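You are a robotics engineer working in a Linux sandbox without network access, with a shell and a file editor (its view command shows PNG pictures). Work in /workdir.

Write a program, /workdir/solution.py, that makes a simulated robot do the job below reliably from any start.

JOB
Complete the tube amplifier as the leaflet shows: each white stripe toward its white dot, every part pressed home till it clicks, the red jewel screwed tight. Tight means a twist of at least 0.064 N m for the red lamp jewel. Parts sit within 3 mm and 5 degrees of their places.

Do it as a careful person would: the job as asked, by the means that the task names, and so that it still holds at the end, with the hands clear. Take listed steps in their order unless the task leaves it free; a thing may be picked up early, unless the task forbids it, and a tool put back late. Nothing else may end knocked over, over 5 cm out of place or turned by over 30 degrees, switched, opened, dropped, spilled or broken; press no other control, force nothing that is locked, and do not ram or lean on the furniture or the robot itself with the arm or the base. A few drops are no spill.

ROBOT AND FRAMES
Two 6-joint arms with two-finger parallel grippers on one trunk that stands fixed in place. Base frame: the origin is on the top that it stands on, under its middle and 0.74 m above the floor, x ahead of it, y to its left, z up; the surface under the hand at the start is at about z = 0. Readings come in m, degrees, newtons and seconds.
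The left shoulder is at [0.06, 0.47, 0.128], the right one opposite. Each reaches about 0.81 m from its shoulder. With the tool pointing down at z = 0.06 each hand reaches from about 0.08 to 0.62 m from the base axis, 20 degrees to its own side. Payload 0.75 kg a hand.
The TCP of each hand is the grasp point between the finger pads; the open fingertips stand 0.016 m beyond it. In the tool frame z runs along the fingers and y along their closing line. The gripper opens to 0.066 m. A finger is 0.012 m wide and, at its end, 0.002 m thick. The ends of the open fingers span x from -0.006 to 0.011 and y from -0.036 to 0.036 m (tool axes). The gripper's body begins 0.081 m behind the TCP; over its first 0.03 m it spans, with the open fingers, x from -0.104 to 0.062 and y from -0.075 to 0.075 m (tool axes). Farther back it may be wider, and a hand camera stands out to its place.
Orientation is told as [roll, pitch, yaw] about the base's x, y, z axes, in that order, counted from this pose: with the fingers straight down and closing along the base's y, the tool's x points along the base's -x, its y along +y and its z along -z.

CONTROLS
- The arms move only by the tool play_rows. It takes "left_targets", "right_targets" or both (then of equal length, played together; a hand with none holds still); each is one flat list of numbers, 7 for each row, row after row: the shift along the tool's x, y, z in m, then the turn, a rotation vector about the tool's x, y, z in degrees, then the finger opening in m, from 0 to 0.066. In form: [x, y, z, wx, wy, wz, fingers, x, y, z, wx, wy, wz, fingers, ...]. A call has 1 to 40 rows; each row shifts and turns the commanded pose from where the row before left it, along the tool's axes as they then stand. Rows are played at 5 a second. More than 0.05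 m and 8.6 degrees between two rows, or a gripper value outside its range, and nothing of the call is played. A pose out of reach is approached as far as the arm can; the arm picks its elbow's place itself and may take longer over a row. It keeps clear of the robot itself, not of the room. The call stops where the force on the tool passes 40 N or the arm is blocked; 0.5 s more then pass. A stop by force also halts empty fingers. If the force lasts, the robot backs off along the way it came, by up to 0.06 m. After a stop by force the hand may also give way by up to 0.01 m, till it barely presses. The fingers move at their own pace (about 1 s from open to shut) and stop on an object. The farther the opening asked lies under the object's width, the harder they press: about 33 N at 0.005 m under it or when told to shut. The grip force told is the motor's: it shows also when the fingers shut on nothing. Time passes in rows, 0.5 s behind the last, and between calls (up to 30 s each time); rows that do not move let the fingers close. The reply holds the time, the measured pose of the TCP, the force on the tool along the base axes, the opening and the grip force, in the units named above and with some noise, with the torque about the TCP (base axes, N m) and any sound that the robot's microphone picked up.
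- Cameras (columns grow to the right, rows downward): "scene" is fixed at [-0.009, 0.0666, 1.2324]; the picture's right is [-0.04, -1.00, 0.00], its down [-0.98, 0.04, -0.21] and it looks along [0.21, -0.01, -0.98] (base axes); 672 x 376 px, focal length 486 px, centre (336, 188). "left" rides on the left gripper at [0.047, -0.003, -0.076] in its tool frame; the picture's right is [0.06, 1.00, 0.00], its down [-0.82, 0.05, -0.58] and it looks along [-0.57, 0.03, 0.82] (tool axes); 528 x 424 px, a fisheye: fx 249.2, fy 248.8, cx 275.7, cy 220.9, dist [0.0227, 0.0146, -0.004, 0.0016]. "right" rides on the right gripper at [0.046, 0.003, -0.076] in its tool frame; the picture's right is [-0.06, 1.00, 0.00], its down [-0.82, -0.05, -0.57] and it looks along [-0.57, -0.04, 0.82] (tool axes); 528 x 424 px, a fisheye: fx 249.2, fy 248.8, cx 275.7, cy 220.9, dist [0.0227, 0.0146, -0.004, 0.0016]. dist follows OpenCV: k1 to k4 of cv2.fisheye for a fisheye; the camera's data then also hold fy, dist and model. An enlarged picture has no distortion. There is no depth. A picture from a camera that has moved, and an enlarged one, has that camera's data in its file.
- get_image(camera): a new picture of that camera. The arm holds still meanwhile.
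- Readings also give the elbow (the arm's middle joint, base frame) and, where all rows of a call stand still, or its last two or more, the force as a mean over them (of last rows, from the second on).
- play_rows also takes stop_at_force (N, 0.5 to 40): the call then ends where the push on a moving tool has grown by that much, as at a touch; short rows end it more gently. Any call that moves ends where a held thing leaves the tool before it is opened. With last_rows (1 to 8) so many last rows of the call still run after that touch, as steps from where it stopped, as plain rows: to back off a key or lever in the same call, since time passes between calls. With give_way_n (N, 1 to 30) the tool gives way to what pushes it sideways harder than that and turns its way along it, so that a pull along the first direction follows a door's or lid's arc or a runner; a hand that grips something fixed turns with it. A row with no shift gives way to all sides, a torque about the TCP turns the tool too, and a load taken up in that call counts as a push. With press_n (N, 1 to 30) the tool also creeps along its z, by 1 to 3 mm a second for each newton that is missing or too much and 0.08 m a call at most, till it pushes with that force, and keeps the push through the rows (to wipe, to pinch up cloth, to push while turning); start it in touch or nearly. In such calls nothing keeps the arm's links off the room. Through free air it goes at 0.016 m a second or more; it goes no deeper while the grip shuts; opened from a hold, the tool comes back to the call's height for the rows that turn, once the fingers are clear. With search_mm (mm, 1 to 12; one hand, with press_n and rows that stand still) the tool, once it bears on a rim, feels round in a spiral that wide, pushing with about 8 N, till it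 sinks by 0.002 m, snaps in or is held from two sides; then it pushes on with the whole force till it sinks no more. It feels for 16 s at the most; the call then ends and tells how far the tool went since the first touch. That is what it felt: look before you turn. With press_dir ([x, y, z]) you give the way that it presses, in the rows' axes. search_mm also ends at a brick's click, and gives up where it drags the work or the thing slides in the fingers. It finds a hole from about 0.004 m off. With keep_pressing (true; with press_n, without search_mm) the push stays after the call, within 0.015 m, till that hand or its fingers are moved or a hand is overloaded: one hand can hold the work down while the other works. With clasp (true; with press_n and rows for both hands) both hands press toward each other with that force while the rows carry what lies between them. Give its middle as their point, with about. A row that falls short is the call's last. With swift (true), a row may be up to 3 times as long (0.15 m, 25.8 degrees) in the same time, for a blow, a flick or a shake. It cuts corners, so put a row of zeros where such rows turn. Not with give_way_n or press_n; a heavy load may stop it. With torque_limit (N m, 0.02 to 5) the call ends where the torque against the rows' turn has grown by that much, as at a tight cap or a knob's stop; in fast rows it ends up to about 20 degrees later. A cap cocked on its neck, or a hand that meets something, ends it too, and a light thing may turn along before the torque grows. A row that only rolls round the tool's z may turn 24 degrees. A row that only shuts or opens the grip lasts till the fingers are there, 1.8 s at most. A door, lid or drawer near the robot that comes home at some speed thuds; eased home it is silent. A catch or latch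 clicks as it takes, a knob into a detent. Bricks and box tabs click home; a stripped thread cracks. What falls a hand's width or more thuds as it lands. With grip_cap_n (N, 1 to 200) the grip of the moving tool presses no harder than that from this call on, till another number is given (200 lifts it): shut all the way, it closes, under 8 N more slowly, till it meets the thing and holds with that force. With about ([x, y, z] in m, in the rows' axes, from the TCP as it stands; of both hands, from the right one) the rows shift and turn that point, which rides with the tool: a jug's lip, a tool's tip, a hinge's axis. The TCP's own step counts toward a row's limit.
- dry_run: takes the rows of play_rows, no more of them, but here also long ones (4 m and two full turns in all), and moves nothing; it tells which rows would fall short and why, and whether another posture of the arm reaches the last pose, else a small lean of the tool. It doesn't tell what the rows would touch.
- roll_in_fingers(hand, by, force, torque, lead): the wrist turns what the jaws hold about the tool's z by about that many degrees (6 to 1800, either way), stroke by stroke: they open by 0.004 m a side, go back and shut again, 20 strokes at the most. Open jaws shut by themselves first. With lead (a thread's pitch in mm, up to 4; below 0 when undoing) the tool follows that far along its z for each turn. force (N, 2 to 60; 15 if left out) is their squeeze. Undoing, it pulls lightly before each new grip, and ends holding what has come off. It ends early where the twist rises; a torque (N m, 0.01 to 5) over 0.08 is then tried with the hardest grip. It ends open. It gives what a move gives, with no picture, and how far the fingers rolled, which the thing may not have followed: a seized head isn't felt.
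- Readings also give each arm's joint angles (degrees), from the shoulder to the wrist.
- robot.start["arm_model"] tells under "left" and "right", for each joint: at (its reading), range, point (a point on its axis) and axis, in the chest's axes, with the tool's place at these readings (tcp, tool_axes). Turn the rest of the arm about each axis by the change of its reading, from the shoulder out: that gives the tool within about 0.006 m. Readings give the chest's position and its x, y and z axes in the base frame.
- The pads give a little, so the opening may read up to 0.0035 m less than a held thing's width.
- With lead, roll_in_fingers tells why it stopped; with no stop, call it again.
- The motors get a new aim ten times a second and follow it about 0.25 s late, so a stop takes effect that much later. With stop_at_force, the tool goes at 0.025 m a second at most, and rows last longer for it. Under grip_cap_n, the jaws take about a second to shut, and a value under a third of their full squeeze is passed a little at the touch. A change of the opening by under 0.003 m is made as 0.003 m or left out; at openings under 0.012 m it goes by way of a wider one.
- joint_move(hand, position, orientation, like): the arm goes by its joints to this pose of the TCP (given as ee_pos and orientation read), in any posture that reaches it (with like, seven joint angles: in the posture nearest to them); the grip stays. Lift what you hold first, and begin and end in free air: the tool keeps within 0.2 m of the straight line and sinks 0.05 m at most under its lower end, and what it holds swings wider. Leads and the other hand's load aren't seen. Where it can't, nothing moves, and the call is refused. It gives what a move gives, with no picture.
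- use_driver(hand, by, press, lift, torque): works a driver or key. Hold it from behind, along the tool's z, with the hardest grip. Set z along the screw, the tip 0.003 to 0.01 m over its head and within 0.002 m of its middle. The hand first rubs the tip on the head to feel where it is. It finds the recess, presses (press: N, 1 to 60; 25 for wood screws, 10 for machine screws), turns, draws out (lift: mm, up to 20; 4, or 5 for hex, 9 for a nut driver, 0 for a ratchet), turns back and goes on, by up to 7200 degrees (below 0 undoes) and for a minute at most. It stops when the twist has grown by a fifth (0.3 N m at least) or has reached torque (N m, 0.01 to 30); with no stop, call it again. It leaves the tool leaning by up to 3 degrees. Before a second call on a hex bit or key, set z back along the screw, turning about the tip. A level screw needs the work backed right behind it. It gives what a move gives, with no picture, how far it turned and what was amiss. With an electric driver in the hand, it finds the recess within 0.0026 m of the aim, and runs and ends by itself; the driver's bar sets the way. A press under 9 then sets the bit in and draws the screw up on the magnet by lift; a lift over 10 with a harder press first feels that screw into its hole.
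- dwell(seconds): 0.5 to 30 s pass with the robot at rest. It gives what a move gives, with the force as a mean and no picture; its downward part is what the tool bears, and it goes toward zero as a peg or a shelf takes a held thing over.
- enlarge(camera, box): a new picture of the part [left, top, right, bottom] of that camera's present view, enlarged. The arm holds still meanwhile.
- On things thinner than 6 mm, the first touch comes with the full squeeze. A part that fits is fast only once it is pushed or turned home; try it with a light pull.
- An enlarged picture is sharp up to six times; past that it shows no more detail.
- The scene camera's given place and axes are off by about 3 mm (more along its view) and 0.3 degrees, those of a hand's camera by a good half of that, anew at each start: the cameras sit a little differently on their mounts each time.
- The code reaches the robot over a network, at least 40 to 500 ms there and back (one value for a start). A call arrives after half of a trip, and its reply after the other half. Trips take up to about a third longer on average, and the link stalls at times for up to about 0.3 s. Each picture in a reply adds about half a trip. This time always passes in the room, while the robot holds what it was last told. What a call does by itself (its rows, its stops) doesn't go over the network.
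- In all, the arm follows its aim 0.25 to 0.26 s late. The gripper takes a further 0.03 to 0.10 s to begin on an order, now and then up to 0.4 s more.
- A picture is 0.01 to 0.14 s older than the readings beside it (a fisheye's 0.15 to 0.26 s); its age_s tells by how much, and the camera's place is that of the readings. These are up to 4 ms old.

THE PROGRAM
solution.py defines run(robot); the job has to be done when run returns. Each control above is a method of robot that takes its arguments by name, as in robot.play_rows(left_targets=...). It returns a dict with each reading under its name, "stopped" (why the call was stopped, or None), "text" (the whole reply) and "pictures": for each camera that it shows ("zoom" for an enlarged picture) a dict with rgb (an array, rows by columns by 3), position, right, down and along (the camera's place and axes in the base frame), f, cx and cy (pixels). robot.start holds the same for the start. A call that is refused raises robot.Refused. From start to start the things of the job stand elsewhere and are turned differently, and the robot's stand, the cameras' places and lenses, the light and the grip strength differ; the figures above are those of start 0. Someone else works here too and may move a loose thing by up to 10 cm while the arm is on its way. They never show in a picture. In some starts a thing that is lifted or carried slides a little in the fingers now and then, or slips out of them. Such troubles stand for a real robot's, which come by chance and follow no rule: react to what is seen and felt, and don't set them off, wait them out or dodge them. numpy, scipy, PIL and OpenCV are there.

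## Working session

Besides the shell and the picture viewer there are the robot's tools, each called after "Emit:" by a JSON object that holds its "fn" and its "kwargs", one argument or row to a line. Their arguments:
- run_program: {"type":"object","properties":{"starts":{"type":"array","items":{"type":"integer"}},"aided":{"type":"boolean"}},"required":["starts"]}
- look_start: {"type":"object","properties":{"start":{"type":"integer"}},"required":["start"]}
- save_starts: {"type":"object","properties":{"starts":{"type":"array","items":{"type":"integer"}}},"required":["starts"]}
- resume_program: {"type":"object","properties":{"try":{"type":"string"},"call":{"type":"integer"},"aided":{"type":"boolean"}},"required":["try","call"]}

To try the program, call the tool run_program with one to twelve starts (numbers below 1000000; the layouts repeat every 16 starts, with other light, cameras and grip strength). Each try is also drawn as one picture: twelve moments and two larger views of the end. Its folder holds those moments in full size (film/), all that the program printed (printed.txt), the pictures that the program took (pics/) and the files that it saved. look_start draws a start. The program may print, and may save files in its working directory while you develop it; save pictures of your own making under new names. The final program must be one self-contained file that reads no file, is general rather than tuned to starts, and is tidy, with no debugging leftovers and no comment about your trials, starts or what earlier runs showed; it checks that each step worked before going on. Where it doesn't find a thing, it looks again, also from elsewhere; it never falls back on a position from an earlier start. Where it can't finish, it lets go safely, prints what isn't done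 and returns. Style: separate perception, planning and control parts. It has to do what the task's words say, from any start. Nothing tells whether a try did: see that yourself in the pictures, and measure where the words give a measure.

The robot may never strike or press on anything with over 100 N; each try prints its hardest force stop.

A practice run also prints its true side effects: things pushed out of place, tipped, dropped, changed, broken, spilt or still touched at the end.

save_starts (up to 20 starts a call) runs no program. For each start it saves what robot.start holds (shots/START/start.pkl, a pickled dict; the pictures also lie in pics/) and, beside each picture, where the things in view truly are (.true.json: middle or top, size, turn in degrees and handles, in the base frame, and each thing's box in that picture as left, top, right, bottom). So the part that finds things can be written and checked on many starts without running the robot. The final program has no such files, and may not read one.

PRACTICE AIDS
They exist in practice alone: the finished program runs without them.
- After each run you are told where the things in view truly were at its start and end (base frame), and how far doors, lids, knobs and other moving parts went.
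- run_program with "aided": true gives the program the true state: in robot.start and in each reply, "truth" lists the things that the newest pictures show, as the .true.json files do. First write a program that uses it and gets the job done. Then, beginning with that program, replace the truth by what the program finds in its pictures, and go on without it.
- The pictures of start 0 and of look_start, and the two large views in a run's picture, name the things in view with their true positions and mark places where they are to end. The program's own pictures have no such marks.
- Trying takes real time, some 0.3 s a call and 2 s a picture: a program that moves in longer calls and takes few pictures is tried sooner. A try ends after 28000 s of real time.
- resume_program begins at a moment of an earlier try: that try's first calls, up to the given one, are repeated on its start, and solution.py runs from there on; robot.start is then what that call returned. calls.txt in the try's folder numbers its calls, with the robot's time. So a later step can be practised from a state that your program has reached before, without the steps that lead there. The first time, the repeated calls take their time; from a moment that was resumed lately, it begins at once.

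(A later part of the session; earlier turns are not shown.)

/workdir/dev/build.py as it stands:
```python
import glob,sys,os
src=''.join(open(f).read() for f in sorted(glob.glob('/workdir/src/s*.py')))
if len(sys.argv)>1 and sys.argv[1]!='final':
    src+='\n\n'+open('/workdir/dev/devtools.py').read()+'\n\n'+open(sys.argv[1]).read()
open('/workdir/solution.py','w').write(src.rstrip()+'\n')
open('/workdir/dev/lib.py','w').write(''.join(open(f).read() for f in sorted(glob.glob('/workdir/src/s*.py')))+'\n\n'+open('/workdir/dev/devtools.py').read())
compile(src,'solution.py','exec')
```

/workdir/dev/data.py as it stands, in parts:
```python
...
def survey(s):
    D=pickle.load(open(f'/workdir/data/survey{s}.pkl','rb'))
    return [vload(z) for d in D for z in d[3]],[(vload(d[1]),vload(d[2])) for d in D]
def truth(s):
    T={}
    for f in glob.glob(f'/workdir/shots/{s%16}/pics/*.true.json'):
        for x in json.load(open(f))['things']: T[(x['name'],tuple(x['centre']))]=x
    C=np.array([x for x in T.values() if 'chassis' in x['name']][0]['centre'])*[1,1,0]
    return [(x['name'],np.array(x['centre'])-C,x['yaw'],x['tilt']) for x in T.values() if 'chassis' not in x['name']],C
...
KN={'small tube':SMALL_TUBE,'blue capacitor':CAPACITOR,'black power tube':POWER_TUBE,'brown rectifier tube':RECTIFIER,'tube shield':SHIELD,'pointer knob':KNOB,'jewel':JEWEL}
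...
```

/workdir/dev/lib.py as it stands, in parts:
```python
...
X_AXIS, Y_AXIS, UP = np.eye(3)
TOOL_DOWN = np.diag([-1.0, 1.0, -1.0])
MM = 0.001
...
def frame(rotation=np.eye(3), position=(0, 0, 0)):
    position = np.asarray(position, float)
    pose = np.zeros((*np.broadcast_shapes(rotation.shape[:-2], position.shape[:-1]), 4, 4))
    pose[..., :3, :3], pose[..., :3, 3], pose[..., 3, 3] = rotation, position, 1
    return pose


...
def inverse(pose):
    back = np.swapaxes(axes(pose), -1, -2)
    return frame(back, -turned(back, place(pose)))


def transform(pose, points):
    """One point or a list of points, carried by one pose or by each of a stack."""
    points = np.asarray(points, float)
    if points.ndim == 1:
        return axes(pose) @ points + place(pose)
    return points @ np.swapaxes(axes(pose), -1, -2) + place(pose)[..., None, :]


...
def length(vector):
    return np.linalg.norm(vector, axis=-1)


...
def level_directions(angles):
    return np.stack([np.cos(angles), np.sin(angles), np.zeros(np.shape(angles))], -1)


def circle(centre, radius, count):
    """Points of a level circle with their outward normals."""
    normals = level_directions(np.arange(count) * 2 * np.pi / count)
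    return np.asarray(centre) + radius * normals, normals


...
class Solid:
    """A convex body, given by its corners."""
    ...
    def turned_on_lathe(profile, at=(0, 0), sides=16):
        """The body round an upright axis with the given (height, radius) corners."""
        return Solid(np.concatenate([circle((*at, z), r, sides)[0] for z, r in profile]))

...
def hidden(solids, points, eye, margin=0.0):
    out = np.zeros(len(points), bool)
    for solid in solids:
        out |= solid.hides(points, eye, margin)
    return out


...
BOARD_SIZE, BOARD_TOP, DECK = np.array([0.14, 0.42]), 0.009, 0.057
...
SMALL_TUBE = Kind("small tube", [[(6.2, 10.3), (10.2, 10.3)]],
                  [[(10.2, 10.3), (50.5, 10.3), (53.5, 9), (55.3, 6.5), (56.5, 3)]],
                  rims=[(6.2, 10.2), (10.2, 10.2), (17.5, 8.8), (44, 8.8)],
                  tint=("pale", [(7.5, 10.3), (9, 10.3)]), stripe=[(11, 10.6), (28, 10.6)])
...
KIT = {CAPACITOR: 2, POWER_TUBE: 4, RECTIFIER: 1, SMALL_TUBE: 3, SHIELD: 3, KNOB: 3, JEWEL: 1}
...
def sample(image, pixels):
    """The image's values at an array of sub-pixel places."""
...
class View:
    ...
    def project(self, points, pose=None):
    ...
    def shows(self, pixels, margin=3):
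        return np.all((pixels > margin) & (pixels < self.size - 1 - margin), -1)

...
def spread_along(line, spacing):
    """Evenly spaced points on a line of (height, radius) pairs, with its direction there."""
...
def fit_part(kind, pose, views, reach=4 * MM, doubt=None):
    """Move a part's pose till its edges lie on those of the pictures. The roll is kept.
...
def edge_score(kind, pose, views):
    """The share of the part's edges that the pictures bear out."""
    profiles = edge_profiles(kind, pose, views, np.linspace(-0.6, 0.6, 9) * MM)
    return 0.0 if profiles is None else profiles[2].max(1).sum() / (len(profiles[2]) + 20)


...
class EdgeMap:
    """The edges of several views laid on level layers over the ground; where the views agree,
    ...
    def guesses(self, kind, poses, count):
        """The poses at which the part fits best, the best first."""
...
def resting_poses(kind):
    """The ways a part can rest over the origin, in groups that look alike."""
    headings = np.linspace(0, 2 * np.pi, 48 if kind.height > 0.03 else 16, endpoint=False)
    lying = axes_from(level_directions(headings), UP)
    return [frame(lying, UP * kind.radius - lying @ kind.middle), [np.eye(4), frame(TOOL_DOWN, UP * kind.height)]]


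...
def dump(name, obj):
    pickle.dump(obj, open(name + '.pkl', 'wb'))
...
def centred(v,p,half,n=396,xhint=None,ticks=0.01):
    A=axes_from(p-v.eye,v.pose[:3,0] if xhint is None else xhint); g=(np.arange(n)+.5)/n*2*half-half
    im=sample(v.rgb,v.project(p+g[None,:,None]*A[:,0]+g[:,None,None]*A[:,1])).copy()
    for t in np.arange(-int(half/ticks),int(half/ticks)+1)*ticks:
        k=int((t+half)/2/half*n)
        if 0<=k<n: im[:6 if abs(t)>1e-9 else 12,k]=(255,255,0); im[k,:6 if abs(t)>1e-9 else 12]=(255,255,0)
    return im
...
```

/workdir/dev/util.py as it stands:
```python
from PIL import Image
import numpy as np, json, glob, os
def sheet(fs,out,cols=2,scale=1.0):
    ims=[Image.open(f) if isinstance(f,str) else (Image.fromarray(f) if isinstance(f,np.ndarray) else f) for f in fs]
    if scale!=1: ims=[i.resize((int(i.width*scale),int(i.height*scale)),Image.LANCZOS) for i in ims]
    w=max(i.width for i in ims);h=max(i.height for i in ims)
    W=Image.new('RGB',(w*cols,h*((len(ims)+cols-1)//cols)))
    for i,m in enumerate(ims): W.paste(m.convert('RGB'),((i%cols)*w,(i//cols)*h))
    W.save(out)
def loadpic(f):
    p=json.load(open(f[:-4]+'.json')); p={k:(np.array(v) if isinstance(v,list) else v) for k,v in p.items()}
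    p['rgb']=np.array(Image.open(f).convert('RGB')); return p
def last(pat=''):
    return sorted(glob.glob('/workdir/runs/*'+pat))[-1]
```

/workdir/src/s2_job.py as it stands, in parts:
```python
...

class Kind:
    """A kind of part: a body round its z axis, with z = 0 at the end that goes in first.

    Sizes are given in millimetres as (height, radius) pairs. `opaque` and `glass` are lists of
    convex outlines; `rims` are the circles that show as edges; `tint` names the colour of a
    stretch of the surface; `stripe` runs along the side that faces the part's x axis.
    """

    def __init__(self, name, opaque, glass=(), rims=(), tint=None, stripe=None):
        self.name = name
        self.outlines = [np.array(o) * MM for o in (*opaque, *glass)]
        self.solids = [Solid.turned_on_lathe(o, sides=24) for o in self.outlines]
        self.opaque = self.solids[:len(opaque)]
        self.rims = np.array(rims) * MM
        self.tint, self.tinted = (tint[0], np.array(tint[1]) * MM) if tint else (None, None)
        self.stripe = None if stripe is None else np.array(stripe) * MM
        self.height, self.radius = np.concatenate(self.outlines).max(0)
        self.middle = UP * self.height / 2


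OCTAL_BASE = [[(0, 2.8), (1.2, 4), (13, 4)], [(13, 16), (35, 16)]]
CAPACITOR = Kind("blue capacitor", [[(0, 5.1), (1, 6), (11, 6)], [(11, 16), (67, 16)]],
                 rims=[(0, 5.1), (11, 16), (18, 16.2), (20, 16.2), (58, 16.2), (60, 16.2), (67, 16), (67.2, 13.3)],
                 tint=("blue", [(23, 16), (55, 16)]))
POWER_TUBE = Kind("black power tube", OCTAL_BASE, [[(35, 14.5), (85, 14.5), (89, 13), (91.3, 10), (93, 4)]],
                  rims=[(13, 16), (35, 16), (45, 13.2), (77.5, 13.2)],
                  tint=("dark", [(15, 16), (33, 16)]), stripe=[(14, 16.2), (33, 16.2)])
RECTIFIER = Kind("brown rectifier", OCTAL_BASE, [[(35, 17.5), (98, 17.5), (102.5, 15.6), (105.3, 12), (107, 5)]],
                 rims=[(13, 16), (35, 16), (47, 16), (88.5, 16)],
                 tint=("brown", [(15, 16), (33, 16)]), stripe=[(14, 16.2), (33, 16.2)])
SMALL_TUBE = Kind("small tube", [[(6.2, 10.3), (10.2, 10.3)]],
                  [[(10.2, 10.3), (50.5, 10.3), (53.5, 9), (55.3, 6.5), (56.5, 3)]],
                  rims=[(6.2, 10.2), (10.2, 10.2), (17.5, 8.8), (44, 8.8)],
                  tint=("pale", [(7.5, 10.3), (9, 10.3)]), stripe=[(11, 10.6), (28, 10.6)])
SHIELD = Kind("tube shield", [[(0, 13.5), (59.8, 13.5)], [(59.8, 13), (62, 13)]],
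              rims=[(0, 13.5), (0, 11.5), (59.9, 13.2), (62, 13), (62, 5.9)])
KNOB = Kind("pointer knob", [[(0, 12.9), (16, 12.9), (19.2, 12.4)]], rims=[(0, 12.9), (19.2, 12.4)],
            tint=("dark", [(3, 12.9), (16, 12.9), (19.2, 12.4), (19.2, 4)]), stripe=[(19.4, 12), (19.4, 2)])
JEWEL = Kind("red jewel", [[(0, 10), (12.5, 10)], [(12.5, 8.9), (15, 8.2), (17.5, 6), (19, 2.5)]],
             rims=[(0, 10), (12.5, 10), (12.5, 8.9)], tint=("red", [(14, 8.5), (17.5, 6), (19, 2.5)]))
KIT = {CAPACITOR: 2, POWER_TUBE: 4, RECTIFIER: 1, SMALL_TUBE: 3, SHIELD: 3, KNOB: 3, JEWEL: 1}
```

View /workdir/pics/a.png

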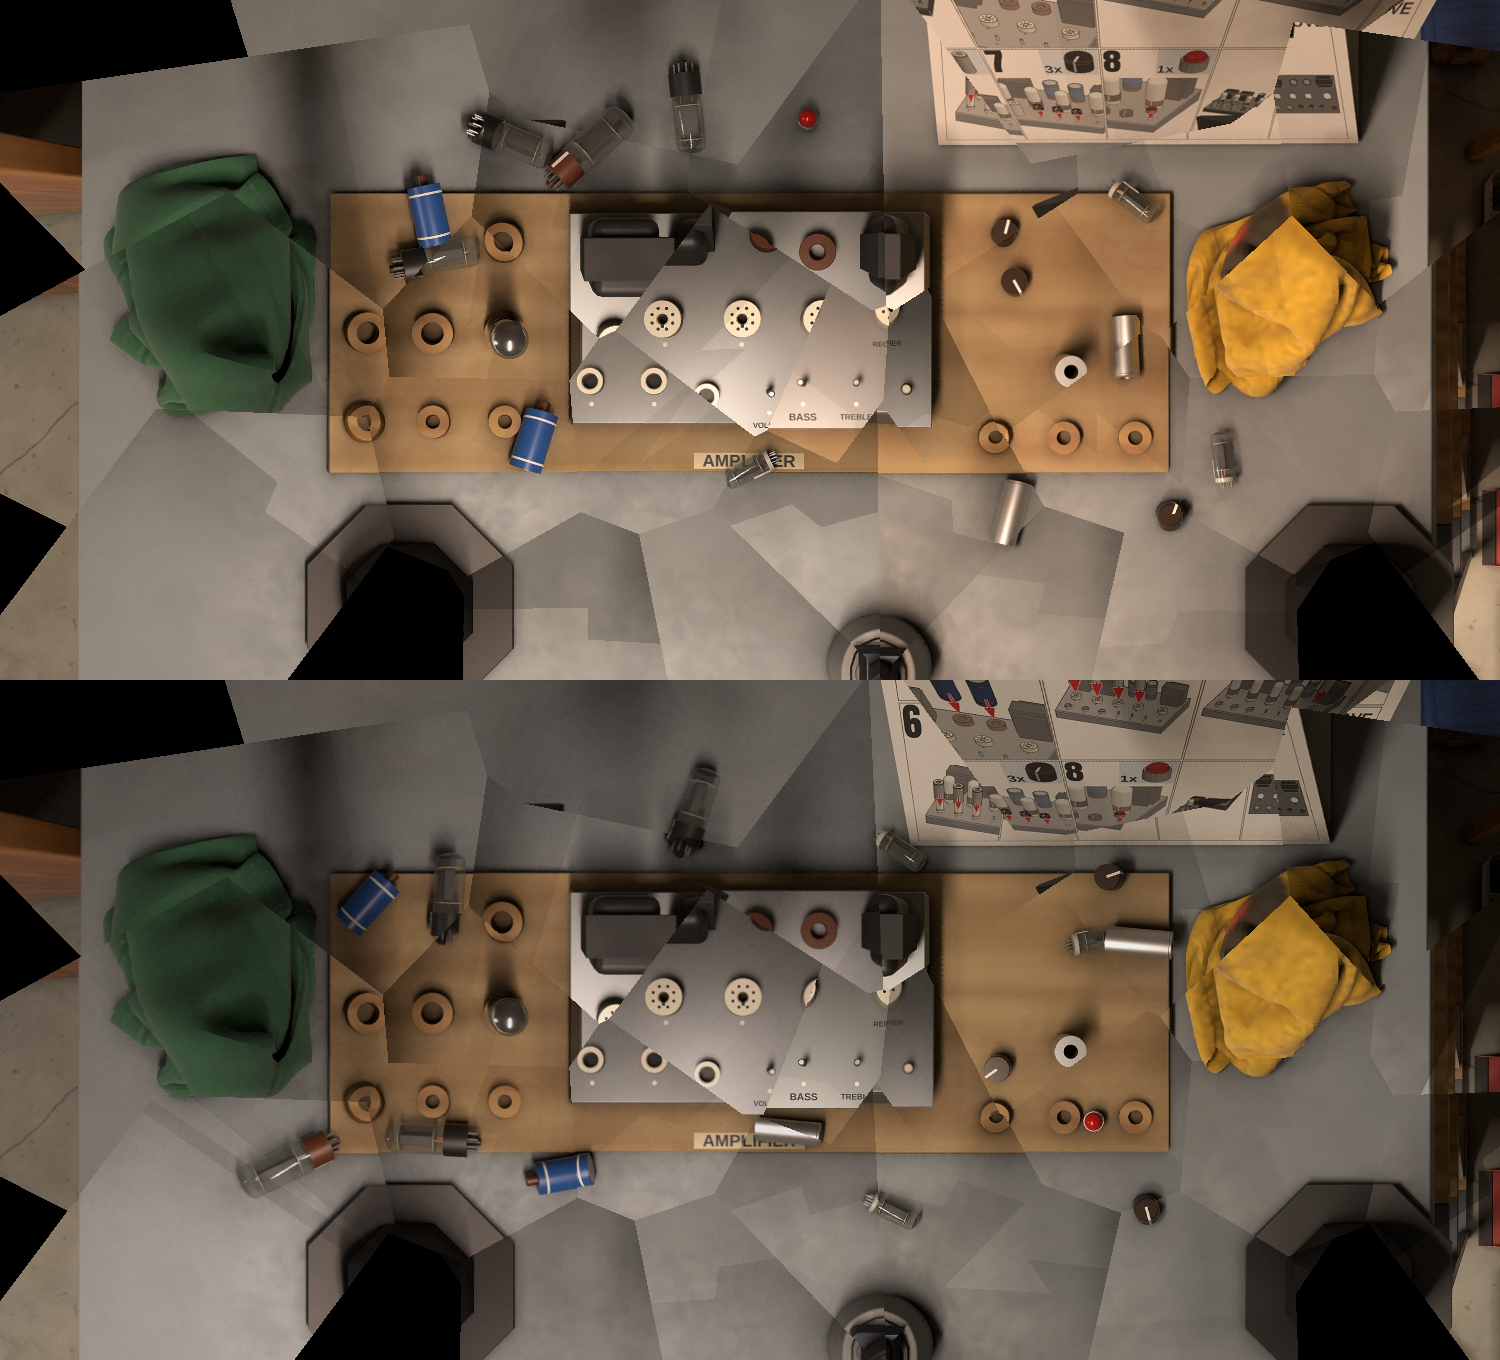

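```bash
cd /workdir/dev; cat > t7.py <<'E'
from data import *
def best_views(views, point, count):
    usable=[v for v in views if v.shows(v.project(point),15) and not hidden(v.blinds,point[None],v.eye)[0]]
    return sorted(usable,key=lambda v:length(v.eye-point)/v.focal[0])[:count]
def tint(kind,pose,views):
    out=[]
    for v in views:
        eye=transform(inverse(pose),v.eye); (z,r)=spread_along(kind.tinted,2*MM)[0].T
        o=level_directions(np.arctan2(eye[1],eye[0])+np.linspace(-1,1,7))
        P=(o[:,None]*(r[:,None]+.1*MM)+UP*(z[:,None]+.05*MM)).reshape(-1,3); P=transform(pose,P[~hidden(kind.opaque,P,eye,-.1*MM)]); px=v.project(P); px=px[v.shows(px)]
        if len(px)<4: continue
        ring=v.project(circle(transform(pose,kind.middle)*[1,1,0],0.05,40)[0])
        out.append(np.r_[np.median(sample(v.rgb,px),0),np.median(sample(v.rgb,ring),0)])
    return np.median(out,0) if out else np.zeros(6)
R=[]
for s in map(int,sys.argv[1:]):
    Z,_=survey(s); T,C=truth(s); t=time.time()
    E=EdgeMap(Z,(-0.345,-0.68),np.array([0.3,0.68]))
    for k in KIT:
        for gi,group in enumerate(resting_poses(k)):
            for rank,(sc,p) in enumerate(E.guesses(k,group,[22,8][gi] if k.height>0.03 else [5,14][gi])):
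                c=transform(p,k.middle); V=best_views(Z,c,4)
                if not V: continue
                for flip in (0,1):
                    q=p@frame(TOOL_DOWN,UP*k.height) if flip else p
                    q=fit_part(k,q,V,5*MM); c=transform(q,k.middle)
                    e=edge_score(k,q,V); ti=tint(k,q,V) if k.tint else np.zeros(6)
                    d=min([length(c-cc) for n,cc,_,_ in T if KN[n] is k] or [9])
                    R.append((s,k.name,gi,rank,sc,flip,e,d,q,ti,len(V)))
    print(s,time.time()-t,flush=True)
pickle.dump(R,open('/workdir/data/cand%s.pkl'%sys.argv[1],'wb'))
E
(python3 t7.py 0 1 2 3 4 5 6 7 & python3 t7.py 8 9 10 11 12 13 14 15; wait)
```

```text
0 21.564778804779053
8 25.26991605758667
1 19.36195969581604
9 18.493319749832153
2 18.170329570770264
10 19.197853326797485
3 20.785852670669556
11 19.86043095588684
4 19.566431999206543
12 17.490946769714355
5 18.2583110332489
13 18.40293002128601
6 17.844900369644165
14 18.766991138458252
7 17.62418293952942
15 16.291821241378784
```

```bash
cd /workdir/dev; cat > t8.py <<'E'
from data import *
R=pickle.load(open('/workdir/data/cand0.pkl','rb'))+pickle.load(open('/workdir/data/cand8.pkl','rb'))
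for k in KIT:
    print('==',k.name)
    good=[];bad=[]
    for s in range(16):
        T,C=truth(s); rs=[r for r in R if r[0]==s and r[1]==k.name]
        for n,c,_,tilt in T:
            if KN[n] is not k: continue
            m=sorted([r for r in rs if length(transform(r[8],k.middle)-c)<0.008],key=lambda r:-r[6])
            if not m: print('MISS',s,c,tilt); continue
            good.append(m[0])
        bad+=[r for r in rs if r[7]>0.03]
    e=np.array([r[6] for r in good]); print('true edge',np.percentile(e,[0,5,25,50,100]),'dist',np.percentile([r[7]*1000 for r in good],[50,90,100]) if good else 0) if good else 0
    bad.sort(key=lambda r:-r[6]); print('false edge',[round(r[6],2) for r in bad[:20]])
    if k.tint:
        G=good or bad[:16]
        t=np.array([r[9] for r in G]); f=np.c_[t[:,0]/t[:,1],t[:,2]/t[:,1],t[:,:3].mean(1),t[:,:3].mean(1)/t[:,3:].mean(1)]
        print(np.percentile(f,[0,5,50,95,100],axis=0).T)
E
python3 t8.py
```

```text
== blue capacitor
true edge [0.6999 0.7103 0.749  0.7805 0.8685] dist [1.3111 1.811  2.2583]
false edge [np.float64(0.86), np.float64(0.81), np.float64(0.79), np.float64(0.78), np.float64(0.78), np.float64(0.77), np.float64(0.75), np.float64(0.75), np.float64(0.75), np.float64(0.74), np.float64(0.74), np.float64(0.71), np.float64(0.71), np.float64(0.6), np.float64(0.57), np.float64(0.54), np.float64(0.54), np.float64(0.53), np.float64(0.53), np.float64(0.53)]
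[[ 0.5983  0.604   0.6351  0.6886  0.9135]
 [ 1.427   1.5316  1.6023  1.6651  1.6868]
 [44.0833 51.5    74.9583 85.8208 88.    ]
 [ 0.4862  0.5536  0.6456  0.8489  0.8821]]
== black power tube
true edge [0.472  0.5325 0.5641 0.605  0.7097] dist [1.3305 2.2878 3.1631]
false edge [np.float64(0.67), np.float64(0.65), np.float64(0.64), np.float64(0.64), np.float64(0.63), np.float64(0.58), np.float64(0.57), np.float64(0.56), np.float64(0.55), np.float64(0.53), np.float64(0.5), np.float64(0.5), np.float64(0.5), np.float64(0.49), np.float64(0.49), np.float64(0.48), np.float64(0.48), np.float64(0.47), np.float64(0.47), np.float64(0.46)]
[[ 1.0968  1.1079  1.1782  1.4887  1.6545]
 [ 0.5286  0.5492  0.8492  0.9161  0.9516]
 [16.3333 20.4583 32.4167 42.6167 47.3333]
 [ 0.1619  0.2515  0.3351  0.4554  0.5036]]
== brown rectifier
true edge [0.5412 0.5718 0.6045 0.6284 0.7208] dist [1.4388 1.9056 2.0979]
false edge [np.float64(0.67), np.float64(0.6), np.float64(0.59), np.float64(0.58), np.float64(0.58), np.float64(0.58), np.float64(0.57), np.float64(0.56), np.float64(0.56), np.float64(0.55), np.float64(0.55), np.float64(0.55), np.float64(0.54), np.float64(0.53), np.float64(0.53), np.float64(0.52), np.float64(0.51), np.float64(0.5), np.float64(0.49), np.float64(0.49)]
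[[ 1.5243  1.6262  1.9003  2.046   2.0938]
 [ 0.5312  0.5585  0.6158  0.7119  0.7184]
 [38.6667 42.4167 56.25   67.75   73.    ]
 [ 0.4381  0.4484  0.5614  0.6685  0.6965]]
== small tube
MISS 4 [-0.15  -0.003  0.019] 90
MISS 6 [-0.133 -0.218  0.019] 90
MISS 7 [ 0.058 -0.344  0.02 ] 88
MISS 11 [-0.171 -0.308  0.015] 102
true edge [0.4236 0.4345 0.5043 0.5449 0.6966] dist [1.3737 3.368  7.3044]
false edge [np.float64(0.84), np.float64(0.81), np.float64(0.81), np.float64(0.8), np.float64(0.78), np.float64(0.7), np.float64(0.68), np.float64(0.66), np.float64(0.66), np.float64(0.62), np.float64(0.62), np.float64(0.62), np.float64(0.62), np.float64(0.62), np.float64(0.61), np.float64(0.61), np.float64(0.59), np.float64(0.59), np.float64(0.58), np.float64(0.57)]
[[  1.0414   1.0547   1.0941   1.2194   1.3243]
 [  0.6486   0.7123   0.8608   0.8997   0.9198]
 [ 53.      69.15   148.1667 169.9667 176.    ]
 [  0.5482   0.6808   1.369    1.5326   1.5979]]
== tube shield
true edge [0.4303 0.5819 0.6639 0.7134 0.8338] dist [1.2935 2.2983 7.9578]
false edge [np.float64(0.83), np.float64(0.74), np.float64(0.74), np.float64(0.73), np.float64(0.69), np.float64(0.66), np.float64(0.65), np.float64(0.62), np.float64(0.62), np.float64(0.61), np.float64(0.61), np.float64(0.59), np.float64(0.59), np.float64(0.58), np.float64(0.58), np.float64(0.58), np.float64(0.58), np.float64(0.58), np.float64(0.57), np.float64(0.57)]
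== pointer knob
true edge [0.6472 0.6534 0.6718 0.7185 0.7728] dist [1.4623 2.222  2.8144]
false edge [np.float64(0.79), np.float64(0.79), np.float64(0.78), np.float64(0.78), np.float64(0.74), np.float64(0.74), np.float64(0.73), np.float64(0.73), np.float64(0.72), np.float64(0.72), np.float64(0.71), np.float64(0.71), np.float64(0.71), np.float64(0.7), np.float64(0.7), np.float64(0.68), np.float64(0.68), np.float64(0.67), np.float64(0.67), np.float64(0.67)]
[[ 1.1143  1.1155  1.3864  1.5372  1.5766]
 [ 0.5214  0.5349  0.6667  0.9098  0.9162]
 [25.5833 28.1333 37.75   49.1833 50.25  ]
 [ 0.2358  0.2646  0.3575  0.4066  0.4153]]
== red jewel
false edge [np.float64(0.83), np.float64(0.82), np.float64(0.82), np.float64(0.81), np.float64(0.81), np.float64(0.81), np.float64(0.81), np.float64(0.8), np.float64(0.79), np.float64(0.79), np.float64(0.79), np.float64(0.78), np.float64(0.75), np.float64(0.74), np.float64(0.73), np.float64(0.73), np.float64(0.72), np.float64(0.72), np.float64(0.72), np.float64(0.71)]
[[    nan     nan     nan     nan     nan]
 [    nan     nan     nan     nan     nan]
 [ 0.      0.      0.     17.1667 68.6667]
 [    nan     nan     nan     nan     nan]]/workdir/dev/t8.py:18: RuntimeWarning: invalid value encountered in divide
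  t=np.array([r[9] for r in G]); f=np.c_[t[:,0]/t[:,1],t[:,2]/t[:,1],t[:,:3].mean(1),t[:,:3].mean(1)/t[:,3:].mean(1)]
```

```bash
cd /workdir/dev; cat > t9.py <<'E'
from data import *
R=pickle.load(open('/workdir/data/cand0.pkl','rb'))+pickle.load(open('/workdir/data/cand8.pkl','rb'))
for k in KIT:
    bad=sorted([r for r in R if r[1]==k.name and r[7]>0.03],key=lambda r:-r[6])[:60:3]
    print(k.name,[(r[0],r[2],round(float(r[6]),2),np.round(transform(r[8],k.middle)*1000).astype(int).tolist()) for r in bad])
E
python3 t9.py
```

```text
blue capacitor [(5, 1, 0.86, [-104, 382, 56]), (14, 1, 0.78, [-105, 383, 56]), (12, 1, 0.75, [-105, 383, 48]), (14, 1, 0.74, [-105, 383, 48]), (11, 1, 0.71, [-106, 384, 49]), (4, 1, 0.54, [-103, 246, 39]), (4, 1, 0.53, [-13, 245, 42]), (6, 1, 0.53, [-12, 247, 36]), (9, 1, 0.52, [-11, 246, 39]), (0, 1, 0.52, [69, 247, 50]), (5, 1, 0.51, [-11, 247, 36]), (9, 1, 0.51, [-11, 246, 38]), (11, 1, 0.51, [-12, 246, 39]), (5, 1, 0.5, [-8, 319, 44]), (2, 1, 0.5, [-11, 322, 49]), (8, 1, 0.5, [-116, -314, 43]), (8, 1, 0.5, [-11, 246, 36]), (15, 1, 0.49, [-13, 246, 41]), (0, 1, 0.49, [70, 247, 40]), (4, 1, 0.49, [70, 247, 45])]
black power tube [(14, 1, 0.67, [-105, 382, 51]), (8, 1, 0.64, [-117, -315, 51]), (5, 1, 0.57, [-104, 382, 51]), (12, 1, 0.53, [-105, 382, 51]), (6, 1, 0.5, [-104, 380, 48]), (5, 0, 0.48, [-77, 346, 26]), (9, 1, 0.47, [-102, 380, 47]), (13, 1, 0.45, [-7, 317, 58]), (6, 0, 0.45, [72, 298, 24]), (5, 0, 0.44, [59, 358, 29]), (15, 1, 0.43, [-103, 248, 53]), (1, 1, 0.43, [-48, -316, 54]), (13, 0, 0.42, [-166, 375, 22]), (5, 0, 0.42, [211, 247, 14]), (0, 1, 0.41, [-104, 248, 54]), (10, 0, 0.41, [-205, 357, 18]), (14, 1, 0.41, [-7, 321, 57]), (3, 0, 0.4, [-202, 372, 16]), (4, 0, 0.4, [166, 166, 21]), (5, 0, 0.4, [-88, 345, 27])]
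brown rectifier [(12, 1, 0.67, [-104, 382, 49]), (8, 1, 0.58, [-116, -314, 41]), (14, 1, 0.57, [-105, 383, 54]), (11, 1, 0.55, [-105, 384, 58]), (12, 1, 0.54, [-104, 383, 54]), (5, 1, 0.52, [-104, 383, 54]), (1, 1, 0.49, [-13, 246, 54]), (4, 1, 0.49, [-15, 244, 58]), (1, 1, 0.47, [-103, 245, 50]), (4, 1, 0.46, [-103, 246, 56]), (3, 1, 0.45, [-116, -314, 54]), (8, 0, 0.45, [-69, 210, 26]), (1, 1, 0.44, [-103, 247, 57]), (5, 0, 0.44, [187, 246, 12]), (11, 1, 0.44, [-12, 247, 55]), (13, 1, 0.44, [-100, 317, 44]), (0, 1, 0.43, [68, 248, 58]), (0, 1, 0.43, [68, 248, 53]), (1, 0, 0.42, [38, 354, 21]), (15, 1, 0.42, [-102, 247, 57])]
small tube [(12, 1, 0.84, [-103, 385, 31]), (14, 1, 0.8, [-103, 385, 32]), (0, 1, 0.68, [74, 247, 42]), (12, 1, 0.62, [-104, 384, 46]), (6, 1, 0.62, [-104, 385, 45]), (14, 1, 0.61, [-104, 384, 46]), (4, 1, 0.58, [79, 245, 43]), (5, 1, 0.57, [-11, 318, 41]), (11, 1, 0.56, [-11, 319, 43]), (9, 1, 0.54, [-11, 318, 43]), (6, 1, 0.53, [79, 248, 42]), (3, 1, 0.52, [-11, 318, 41]), (11, 1, 0.52, [79, 248, 42]), (1, 1, 0.51, [-104, 385, 42]), (11, 1, 0.5, [-11, 319, 42]), (13, 1, 0.5, [-12, 387, 41]), (12, 1, 0.49, [-11, 384, 43]), (10, 1, 0.49, [-11, 387, 41]), (0, 1, 0.49, [-12, 314, 43]), (4, 1, 0.49, [-12, 314, 43])]
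tube shield [(10, 1, 0.83, [-119, -383, 45]), (13, 1, 0.73, [-104, 315, 40]), (9, 0, 0.65, [193, -539, 12]), (5, 0, 0.61, [188, -551, 20]), (9, 1, 0.59, [-108, 382, 40]), (3, 0, 0.58, [140, -227, 17]), (9, 0, 0.57, [194, -558, 11]), (3, 0, 0.56, [141, -210, 12]), (9, 0, 0.55, [194, -559, 10]), (2, 1, 0.54, [-110, 381, 40]), (7, 1, 0.53, [-105, 247, 40]), (5, 0, 0.52, [189, -551, 15]), (5, 1, 0.52, [-117, -244, 43]), (11, 1, 0.51, [-118, -389, 43]), (9, 1, 0.51, [-108, 380, 42]), (12, 1, 0.5, [-103, 379, 36]), (11, 0, 0.5, [170, -548, 11]), (6, 1, 0.5, [-117, -388, 44]), (6, 0, 0.49, [142, -389, 7]), (3, 0, 0.49, [141, -194, 12])]
pointer knob [(4, 1, 0.79, [87, -252, 17]), (4, 1, 0.78, [87, -252, 16]), (13, 1, 0.73, [-248, -329, 9]), (13, 1, 0.72, [-248, -329, 8]), (0, 1, 0.71, [-167, -509, 10]), (8, 1, 0.68, [65, -410, 16]), (12, 1, 0.67, [-255, -364, 10]), (6, 1, 0.66, [-94, -489, 11]), (9, 1, 0.64, [-126, -343, 19]), (2, 0, 0.62, [-86, -412, 27]), (2, 1, 0.55, [-130, -410, 19]), (4, 0, 0.53, [117, 168, 12]), (7, 0, 0.51, [-178, 477, 13]), (13, 1, 0.5, [78, 245, 9]), (5, 1, 0.5, [-112, -248, 7]), (13, 0, 0.49, [-93, -259, 25]), (1, 0, 0.48, [117, 168, 12]), (13, 0, 0.48, [-93, -259, 25]), (12, 1, 0.47, [-99, 243, 10]), (1, 1, 0.47, [-114, -317, 7])]
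red jewel [(1, 1, 0.83, [78, 246, 17]), (0, 1, 0.81, [78, 246, 18]), (4, 1, 0.81, [78, 246, 18]), (12, 1, 0.79, [-11, 315, 17]), (6, 1, 0.75, [79, -348, 22]), (6, 1, 0.73, [79, 246, 16]), (9, 1, 0.72, [79, 245, 17]), (5, 1, 0.71, [79, 245, 17]), (5, 1, 0.7, [-103, 385, 24]), (14, 1, 0.69, [79, 245, 16]), (3, 1, 0.69, [-12, 316, 16]), (1, 1, 0.68, [78, 247, 24]), (2, 1, 0.67, [79, 245, 16]), (1, 1, 0.67, [-99, -464, 11]), (11, 1, 0.67, [6, -352, 21]), (5, 1, 0.67, [-12, 316, 25]), (4, 1, 0.66, [-101, 385, 18]), (11, 1, 0.66, [-101, 386, 15]), (14, 1, 0.65, [127, -341, 18]), (4, 1, 0.65, [78, 247, 25])]
```

```bash
cd /workdir/dev; cat > t10.py <<'E'
from data import *
def best_views(views, point, count):
    usable=[v for v in views if v.shows(v.project(point),15) and not hidden(v.blinds,point[None],v.eye)[0]]
    return sorted(usable,key=lambda v:length(v.eye-point)/v.focal[0])[:count]
ims=[]
for s,c in ((4,[-0.15,-0.003,0.019]),(6,[-0.133,-0.218,0.019]),(7,[0.058,-0.344,0.02]),(11,[-0.171,-0.308,0.015])):
    Z,_=survey(s); c=np.array(c); V=best_views(Z,c,4)
    ims+=[centred(v,c,0.05,300,xhint=-Y_AXIS) for v in V]+[np.zeros((300,300,3),np.uint8)]*(4-len(V))
sheet(ims,'/workdir/pics/a.png',cols=4)
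E
python3 t10.py
```

```text
(no output)
```

View /workdir/pics/a.png

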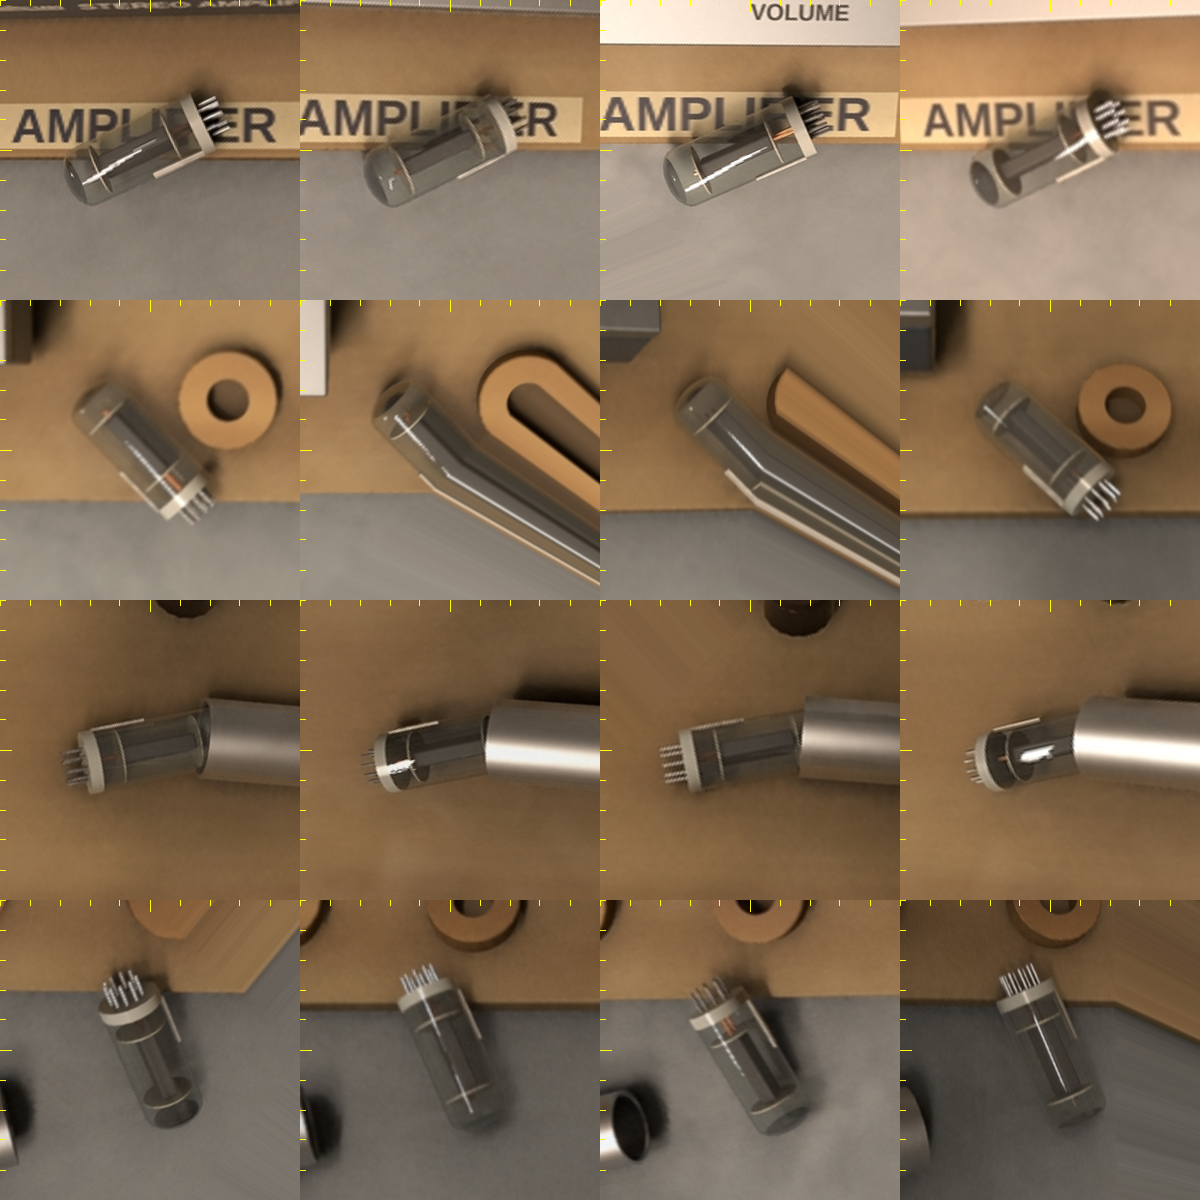

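```bash
cd /workdir/dev; cat > t6.py <<'E'
from data import *
import lib
for s in map(int,sys.argv[1:]):
    Z,_=survey(s); T,C=truth(s); t=time.time()
    line=''
    for mode in (0,1):
      E=EdgeMap(Z,(-0.345,-0.68),np.array([0.3,0.68]))
      if mode: E.ground=E.ground*0+BOARD_TOP
      for k in [SMALL_TUBE]:
        G=[E.guesses(k,p,300) for p in resting_poses(k)]
        line+='\n  '+k.name+': '
        for n,c,yaw,tilt in T:
            if KN[n] is not k: continue
            g=G[0] if tilt>45 else G[1]
            r=[(i,sc) for i,(sc,p) in enumerate(g) if length((transform(p,k.middle)-c)[:2])<0.009]
            line+=('L' if tilt>45 else 'U')+('%d(%.2f) '%r[0] if r else 'MISS ')
    print(s,line)
E
python3 t6.py 4 6 7 11
```

```text
4 
  small tube: LMISS L0(0.13) L1(0.12) 
  small tube: L7(0.10) L29(0.09) L0(0.12) 
6 
  small tube: L25(0.09) L15(0.10) L0(0.14) 
  small tube: L1(0.12) L41(0.08) L0(0.17) 
7 
  small tube: L0(0.12) L28(0.09) 
  small tube: L19(0.09) L23(0.09) 
11 
  small tube: L22(0.09) L0(0.15) L4(0.11) 
  small tube: L21(0.09) L0(0.14) L4(0.11) 
```

```bash
cd /workdir; python3 - <<'E'
import re
p='src/s2_job.py'; s=open(p).read()
a=s.index('class Kind:'); 
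s=s[:a]+'''class Kind:
    """A kind of part: a body round its z axis, with z = 0 at the end that goes in first.

    Sizes are given in millimetres as (height, radius) pairs. `opaque` and `glass` are lists of
    convex outlines; `rims` are the circles that show as edges; `tints` name the colours of some
    stretches of the surface; `stripe` runs along the side that faces the part's x axis.
    """

    def __init__(self, name, opaque, glass=(), *, rims, tints, stripe=None):
        self.name = name
        self.outlines = [np.array(o) * MM for o in (*opaque, *glass)]
        self.solids = [Solid.turned_on_lathe(o, sides=24) for o in self.outlines]
        self.opaque = self.solids[:len(opaque)]
        self.rims = np.array(rims) * MM
        self.tints = {tint: np.array(stretch) * MM for tint, stretch in tints.items()}
        self.stripe = None if stripe is None else np.array(stripe) * MM
        self.height, self.radius = np.concatenate(self.outlines).max(0)
        self.middle = UP * self.height / 2


OCTAL_BASE = [[(0, 2.8), (1.2, 4), (13, 4)], [(13, 16), (35, 16)]]
CAPACITOR = Kind("blue capacitor", [[(0, 5.1), (1, 6), (11, 6)], [(11, 16), (67, 16)]],
                 rims=[(0, 5.1), (11, 16), (18, 16.2), (20, 16.2), (58, 16.2), (60, 16.2), (67, 16), (67.2, 13.3)],
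                 tints={"blue": [(23, 16), (55, 16)]})
POWER_TUBE = Kind("black power tube", OCTAL_BASE, [[(35, 14.5), (85, 14.5), (89, 13), (91.3, 10), (93, 4)]],
                  rims=[(13, 16), (35, 16), (45, 13.2), (77.5, 13.2)],
                  tints={"black": [(15, 16), (33, 16)]}, stripe=[(14, 16.2), (33, 16.2)])
RECTIFIER = Kind("brown rectifier", OCTAL_BASE, [[(35, 17.5), (98, 17.5), (102.5, 15.6), (105.3, 12), (107, 5)]],
                 rims=[(13, 16), (35, 16), (47, 16), (88.5, 16)],
                 tints={"brown": [(15, 16), (33, 16)]}, stripe=[(14, 16.2), (33, 16.2)])
SMALL_TUBE = Kind("small tube", [[(6.2, 10.3), (10.2, 10.3)]],
                  [[(10.2, 10.3), (50.5, 10.3), (53.5, 9), (55.3, 6.5), (56.5, 3)]],
                  rims=[(6.2, 10.2), (10.2, 10.2), (17.5, 8.8), (44, 8.8)],
                  tints={"cream": [(7.2, 10.3), (9.2, 10.3)], "dusky": [(20, 3), (42, 3)]},
                  stripe=[(11, 10.6), (28, 10.6)])
SHIELD = Kind("tube shield", [[(0, 13.5), (59.8, 13.5)], [(59.8, 13), (62, 13)]],
              rims=[(0, 13.5), (0, 11.5), (59.9, 13.2), (62, 13), (62, 5.9)],
              tints={"grey": [(4, 13.5), (58, 13.5), (62, 13), (62, 7)]})
KNOB = Kind("pointer knob", [[(0, 12.9), (16, 12.9), (19.2, 12.4)]], rims=[(0, 12.9), (19.2, 12.4)],
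            tints={"black": [(3, 12.9), (16, 12.9), (19.2, 12.4), (19.2, 4)]}, stripe=[(19.4, 12), (19.4, 2)])
JEWEL = Kind("red jewel", [[(0, 10), (12.5, 10)], [(12.5, 8.9), (15, 8.2), (17.5, 6), (19, 2.5)]],
             rims=[(0, 10), (12.5, 10), (12.5, 8.9)], tints={"red": [(14, 8.5), (17.5, 6), (19, 2.5)]})
KIT = {CAPACITOR: 2, POWER_TUBE: 4, RECTIFIER: 1, SMALL_TUBE: 3, SHIELD: 3, KNOB: 3, JEWEL: 1}


'''
open(p,'w').write(s)
E
cat >> src/s5_parts.py <<'E'
def surface_colour(kind, pose, stretch, view):
    """The median colour of a stretch of the part's surface, or None if it hardly shows."""
    eye = transform(inverse(pose), view.eye)
    z, r = spread_along(stretch, 2 * MM)[0].T
    out = level_directions(np.arctan2(eye[1], eye[0]) + np.linspace(-0.9, 0.9, 7))
    points = (out[:, None] * (r[:, None] + 0.1 * MM) + UP * (z[:, None] + 0.1 * MM)).reshape(-1, 3)
    points = transform(pose, points[~hidden(kind.opaque, points, eye, -0.1 * MM)])
    pixels = view.project(points[~hidden(view.blinds, points, view.eye)])
    pixels = pixels[view.shows(pixels)]
    return np.median(sample(view.rgb, pixels), 0) + 1 if len(pixels) > 3 else None


def surface_shades(kind, pose, stretch, views):
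    """Redness and blueness of a stretch of the surface, and its brightness against the ground."""
    around = circle(transform(pose, kind.middle), kind.height / 2 + 0.015, 32)[0]
    shades = []
    for view in views:
        colour = surface_colour(kind, pose, stretch, view)
        if colour is not None:
            ground = np.median(sample(view.rgb, view.project(around)).mean(1)) + 1
            shades.append([colour[0] / colour[1], colour[2] / colour[1], colour.mean() / ground])
    return np.median(shades, 0) if shades else None


E
python3 dev/build.py dev/e7.py; cd dev; cat > t11.py <<'E'
from data import *
def best_views(views, point, count):
    usable=[v for v in views if v.shows(v.project(point),15) and not hidden(v.blinds,point[None],v.eye)[0]]
    return sorted(usable,key=lambda v:length(v.eye-point)/v.focal[0])[:count]
R=pickle.load(open('/workdir/data/cand0.pkl','rb'))+pickle.load(open('/workdir/data/cand8.pkl','rb'))
out={}
for s in range(16):
    Z,_=survey(s); T,C=truth(s)
    for k in KIT:
        rs=sorted([r for r in R if r[0]==s and r[1]==k.name],key=lambda r:-r[6])
        good=[]
        for n,c,_,tilt in T:
            if KN[n] is k: good+=[r for r in rs if length(transform(r[8],k.middle)-c)<0.004][:1]
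        bad=[r for r in rs if min(length((transform(r[8],k.middle)-c)[:2]) for _,c,_,_ in T)>0.04][:8]
        for tag,L in (('good',good),('bad',bad)):
            for r in L:
                V=best_views(Z,transform(r[8],k.middle),4)
                for t,st in k.tints.items():
                    sh=surface_shades(k,r[8],st,V)
                    if sh is not None: out.setdefault((k.name,t,tag),[]).append(sh)
for key in sorted(out): print(key,len(out[key]),' | '.join(' '.join('%.2f'%x for x in row) for row in np.percentile(out[key],[0,5,50,95,100],axis=0).T))
E
python3 t11.py
```

```text
('black power tube', 'black', 'bad') 128 1.03 1.04 1.32 1.50 1.57 | 0.51 0.55 0.67 0.94 0.96 | 0.45 0.58 0.99 1.76 1.94
('black power tube', 'black', 'good') 64 1.10 1.11 1.18 1.46 1.62 | 0.51 0.58 0.87 0.92 0.93 | 0.18 0.25 0.33 0.43 0.51
('blue capacitor', 'blue', 'bad') 126 0.73 1.09 1.38 1.47 1.57 | 0.52 0.57 0.64 0.90 0.91 | 0.31 0.60 0.90 1.72 2.11
('blue capacitor', 'blue', 'good') 32 0.58 0.59 0.62 0.68 0.98 | 1.24 1.53 1.59 1.66 1.68 | 0.53 0.57 0.66 0.80 0.84
('brown rectifier', 'brown', 'bad') 128 0.62 1.08 1.31 1.47 1.66 | 0.48 0.58 0.68 0.92 1.57 | 0.26 0.44 0.88 1.45 1.72
('brown rectifier', 'brown', 'good') 16 1.55 1.62 1.90 2.01 2.06 | 0.56 0.58 0.63 0.70 0.73 | 0.44 0.44 0.55 0.64 0.66
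('pointer knob', 'black', 'bad') 128 1.12 1.19 1.39 1.53 1.61 | 0.51 0.56 0.62 0.85 0.91 | 0.29 0.34 0.95 1.22 1.49
('pointer knob', 'black', 'good') 33 1.10 1.11 1.35 1.51 1.56 | 0.53 0.54 0.67 0.89 0.92 | 0.24 0.29 0.37 0.43 0.50
('red jewel', 'red', 'bad') 59 1.03 1.26 1.33 6.69 6.95 | 0.46 0.60 0.68 0.72 0.94 | 0.52 0.58 0.71 0.85 1.38
('small tube', 'cream', 'bad') 127 1.01 1.10 1.37 1.52 2.33 | 0.42 0.54 0.65 0.90 0.95 | 0.32 0.48 0.87 1.18 1.49
('small tube', 'cream', 'good') 40 1.05 1.06 1.09 1.14 1.17 | 0.82 0.83 0.86 0.89 0.90 | 0.78 1.22 1.39 1.52 1.63
('small tube', 'dusky', 'bad') 122 1.08 1.17 1.39 6.21 7.89 | 0.49 0.53 0.63 0.81 0.91 | 0.31 0.41 0.65 1.34 1.55
('small tube', 'dusky', 'good') 40 1.05 1.06 1.10 1.15 1.19 | 0.84 0.86 0.89 0.92 0.92 | 0.44 0.55 0.65 0.79 0.83
('tube shield', 'grey', 'bad') 128 1.03 1.05 1.14 1.42 1.53 | 0.54 0.61 0.86 0.93 0.96 | 0.47 0.72 0.99 1.99 2.11
('tube shield', 'grey', 'good') 46 1.06 1.08 1.17 1.33 1.36 | 0.65 0.66 0.85 0.92 0.94 | 0.74 0.76 0.90 1.05 1.10
```

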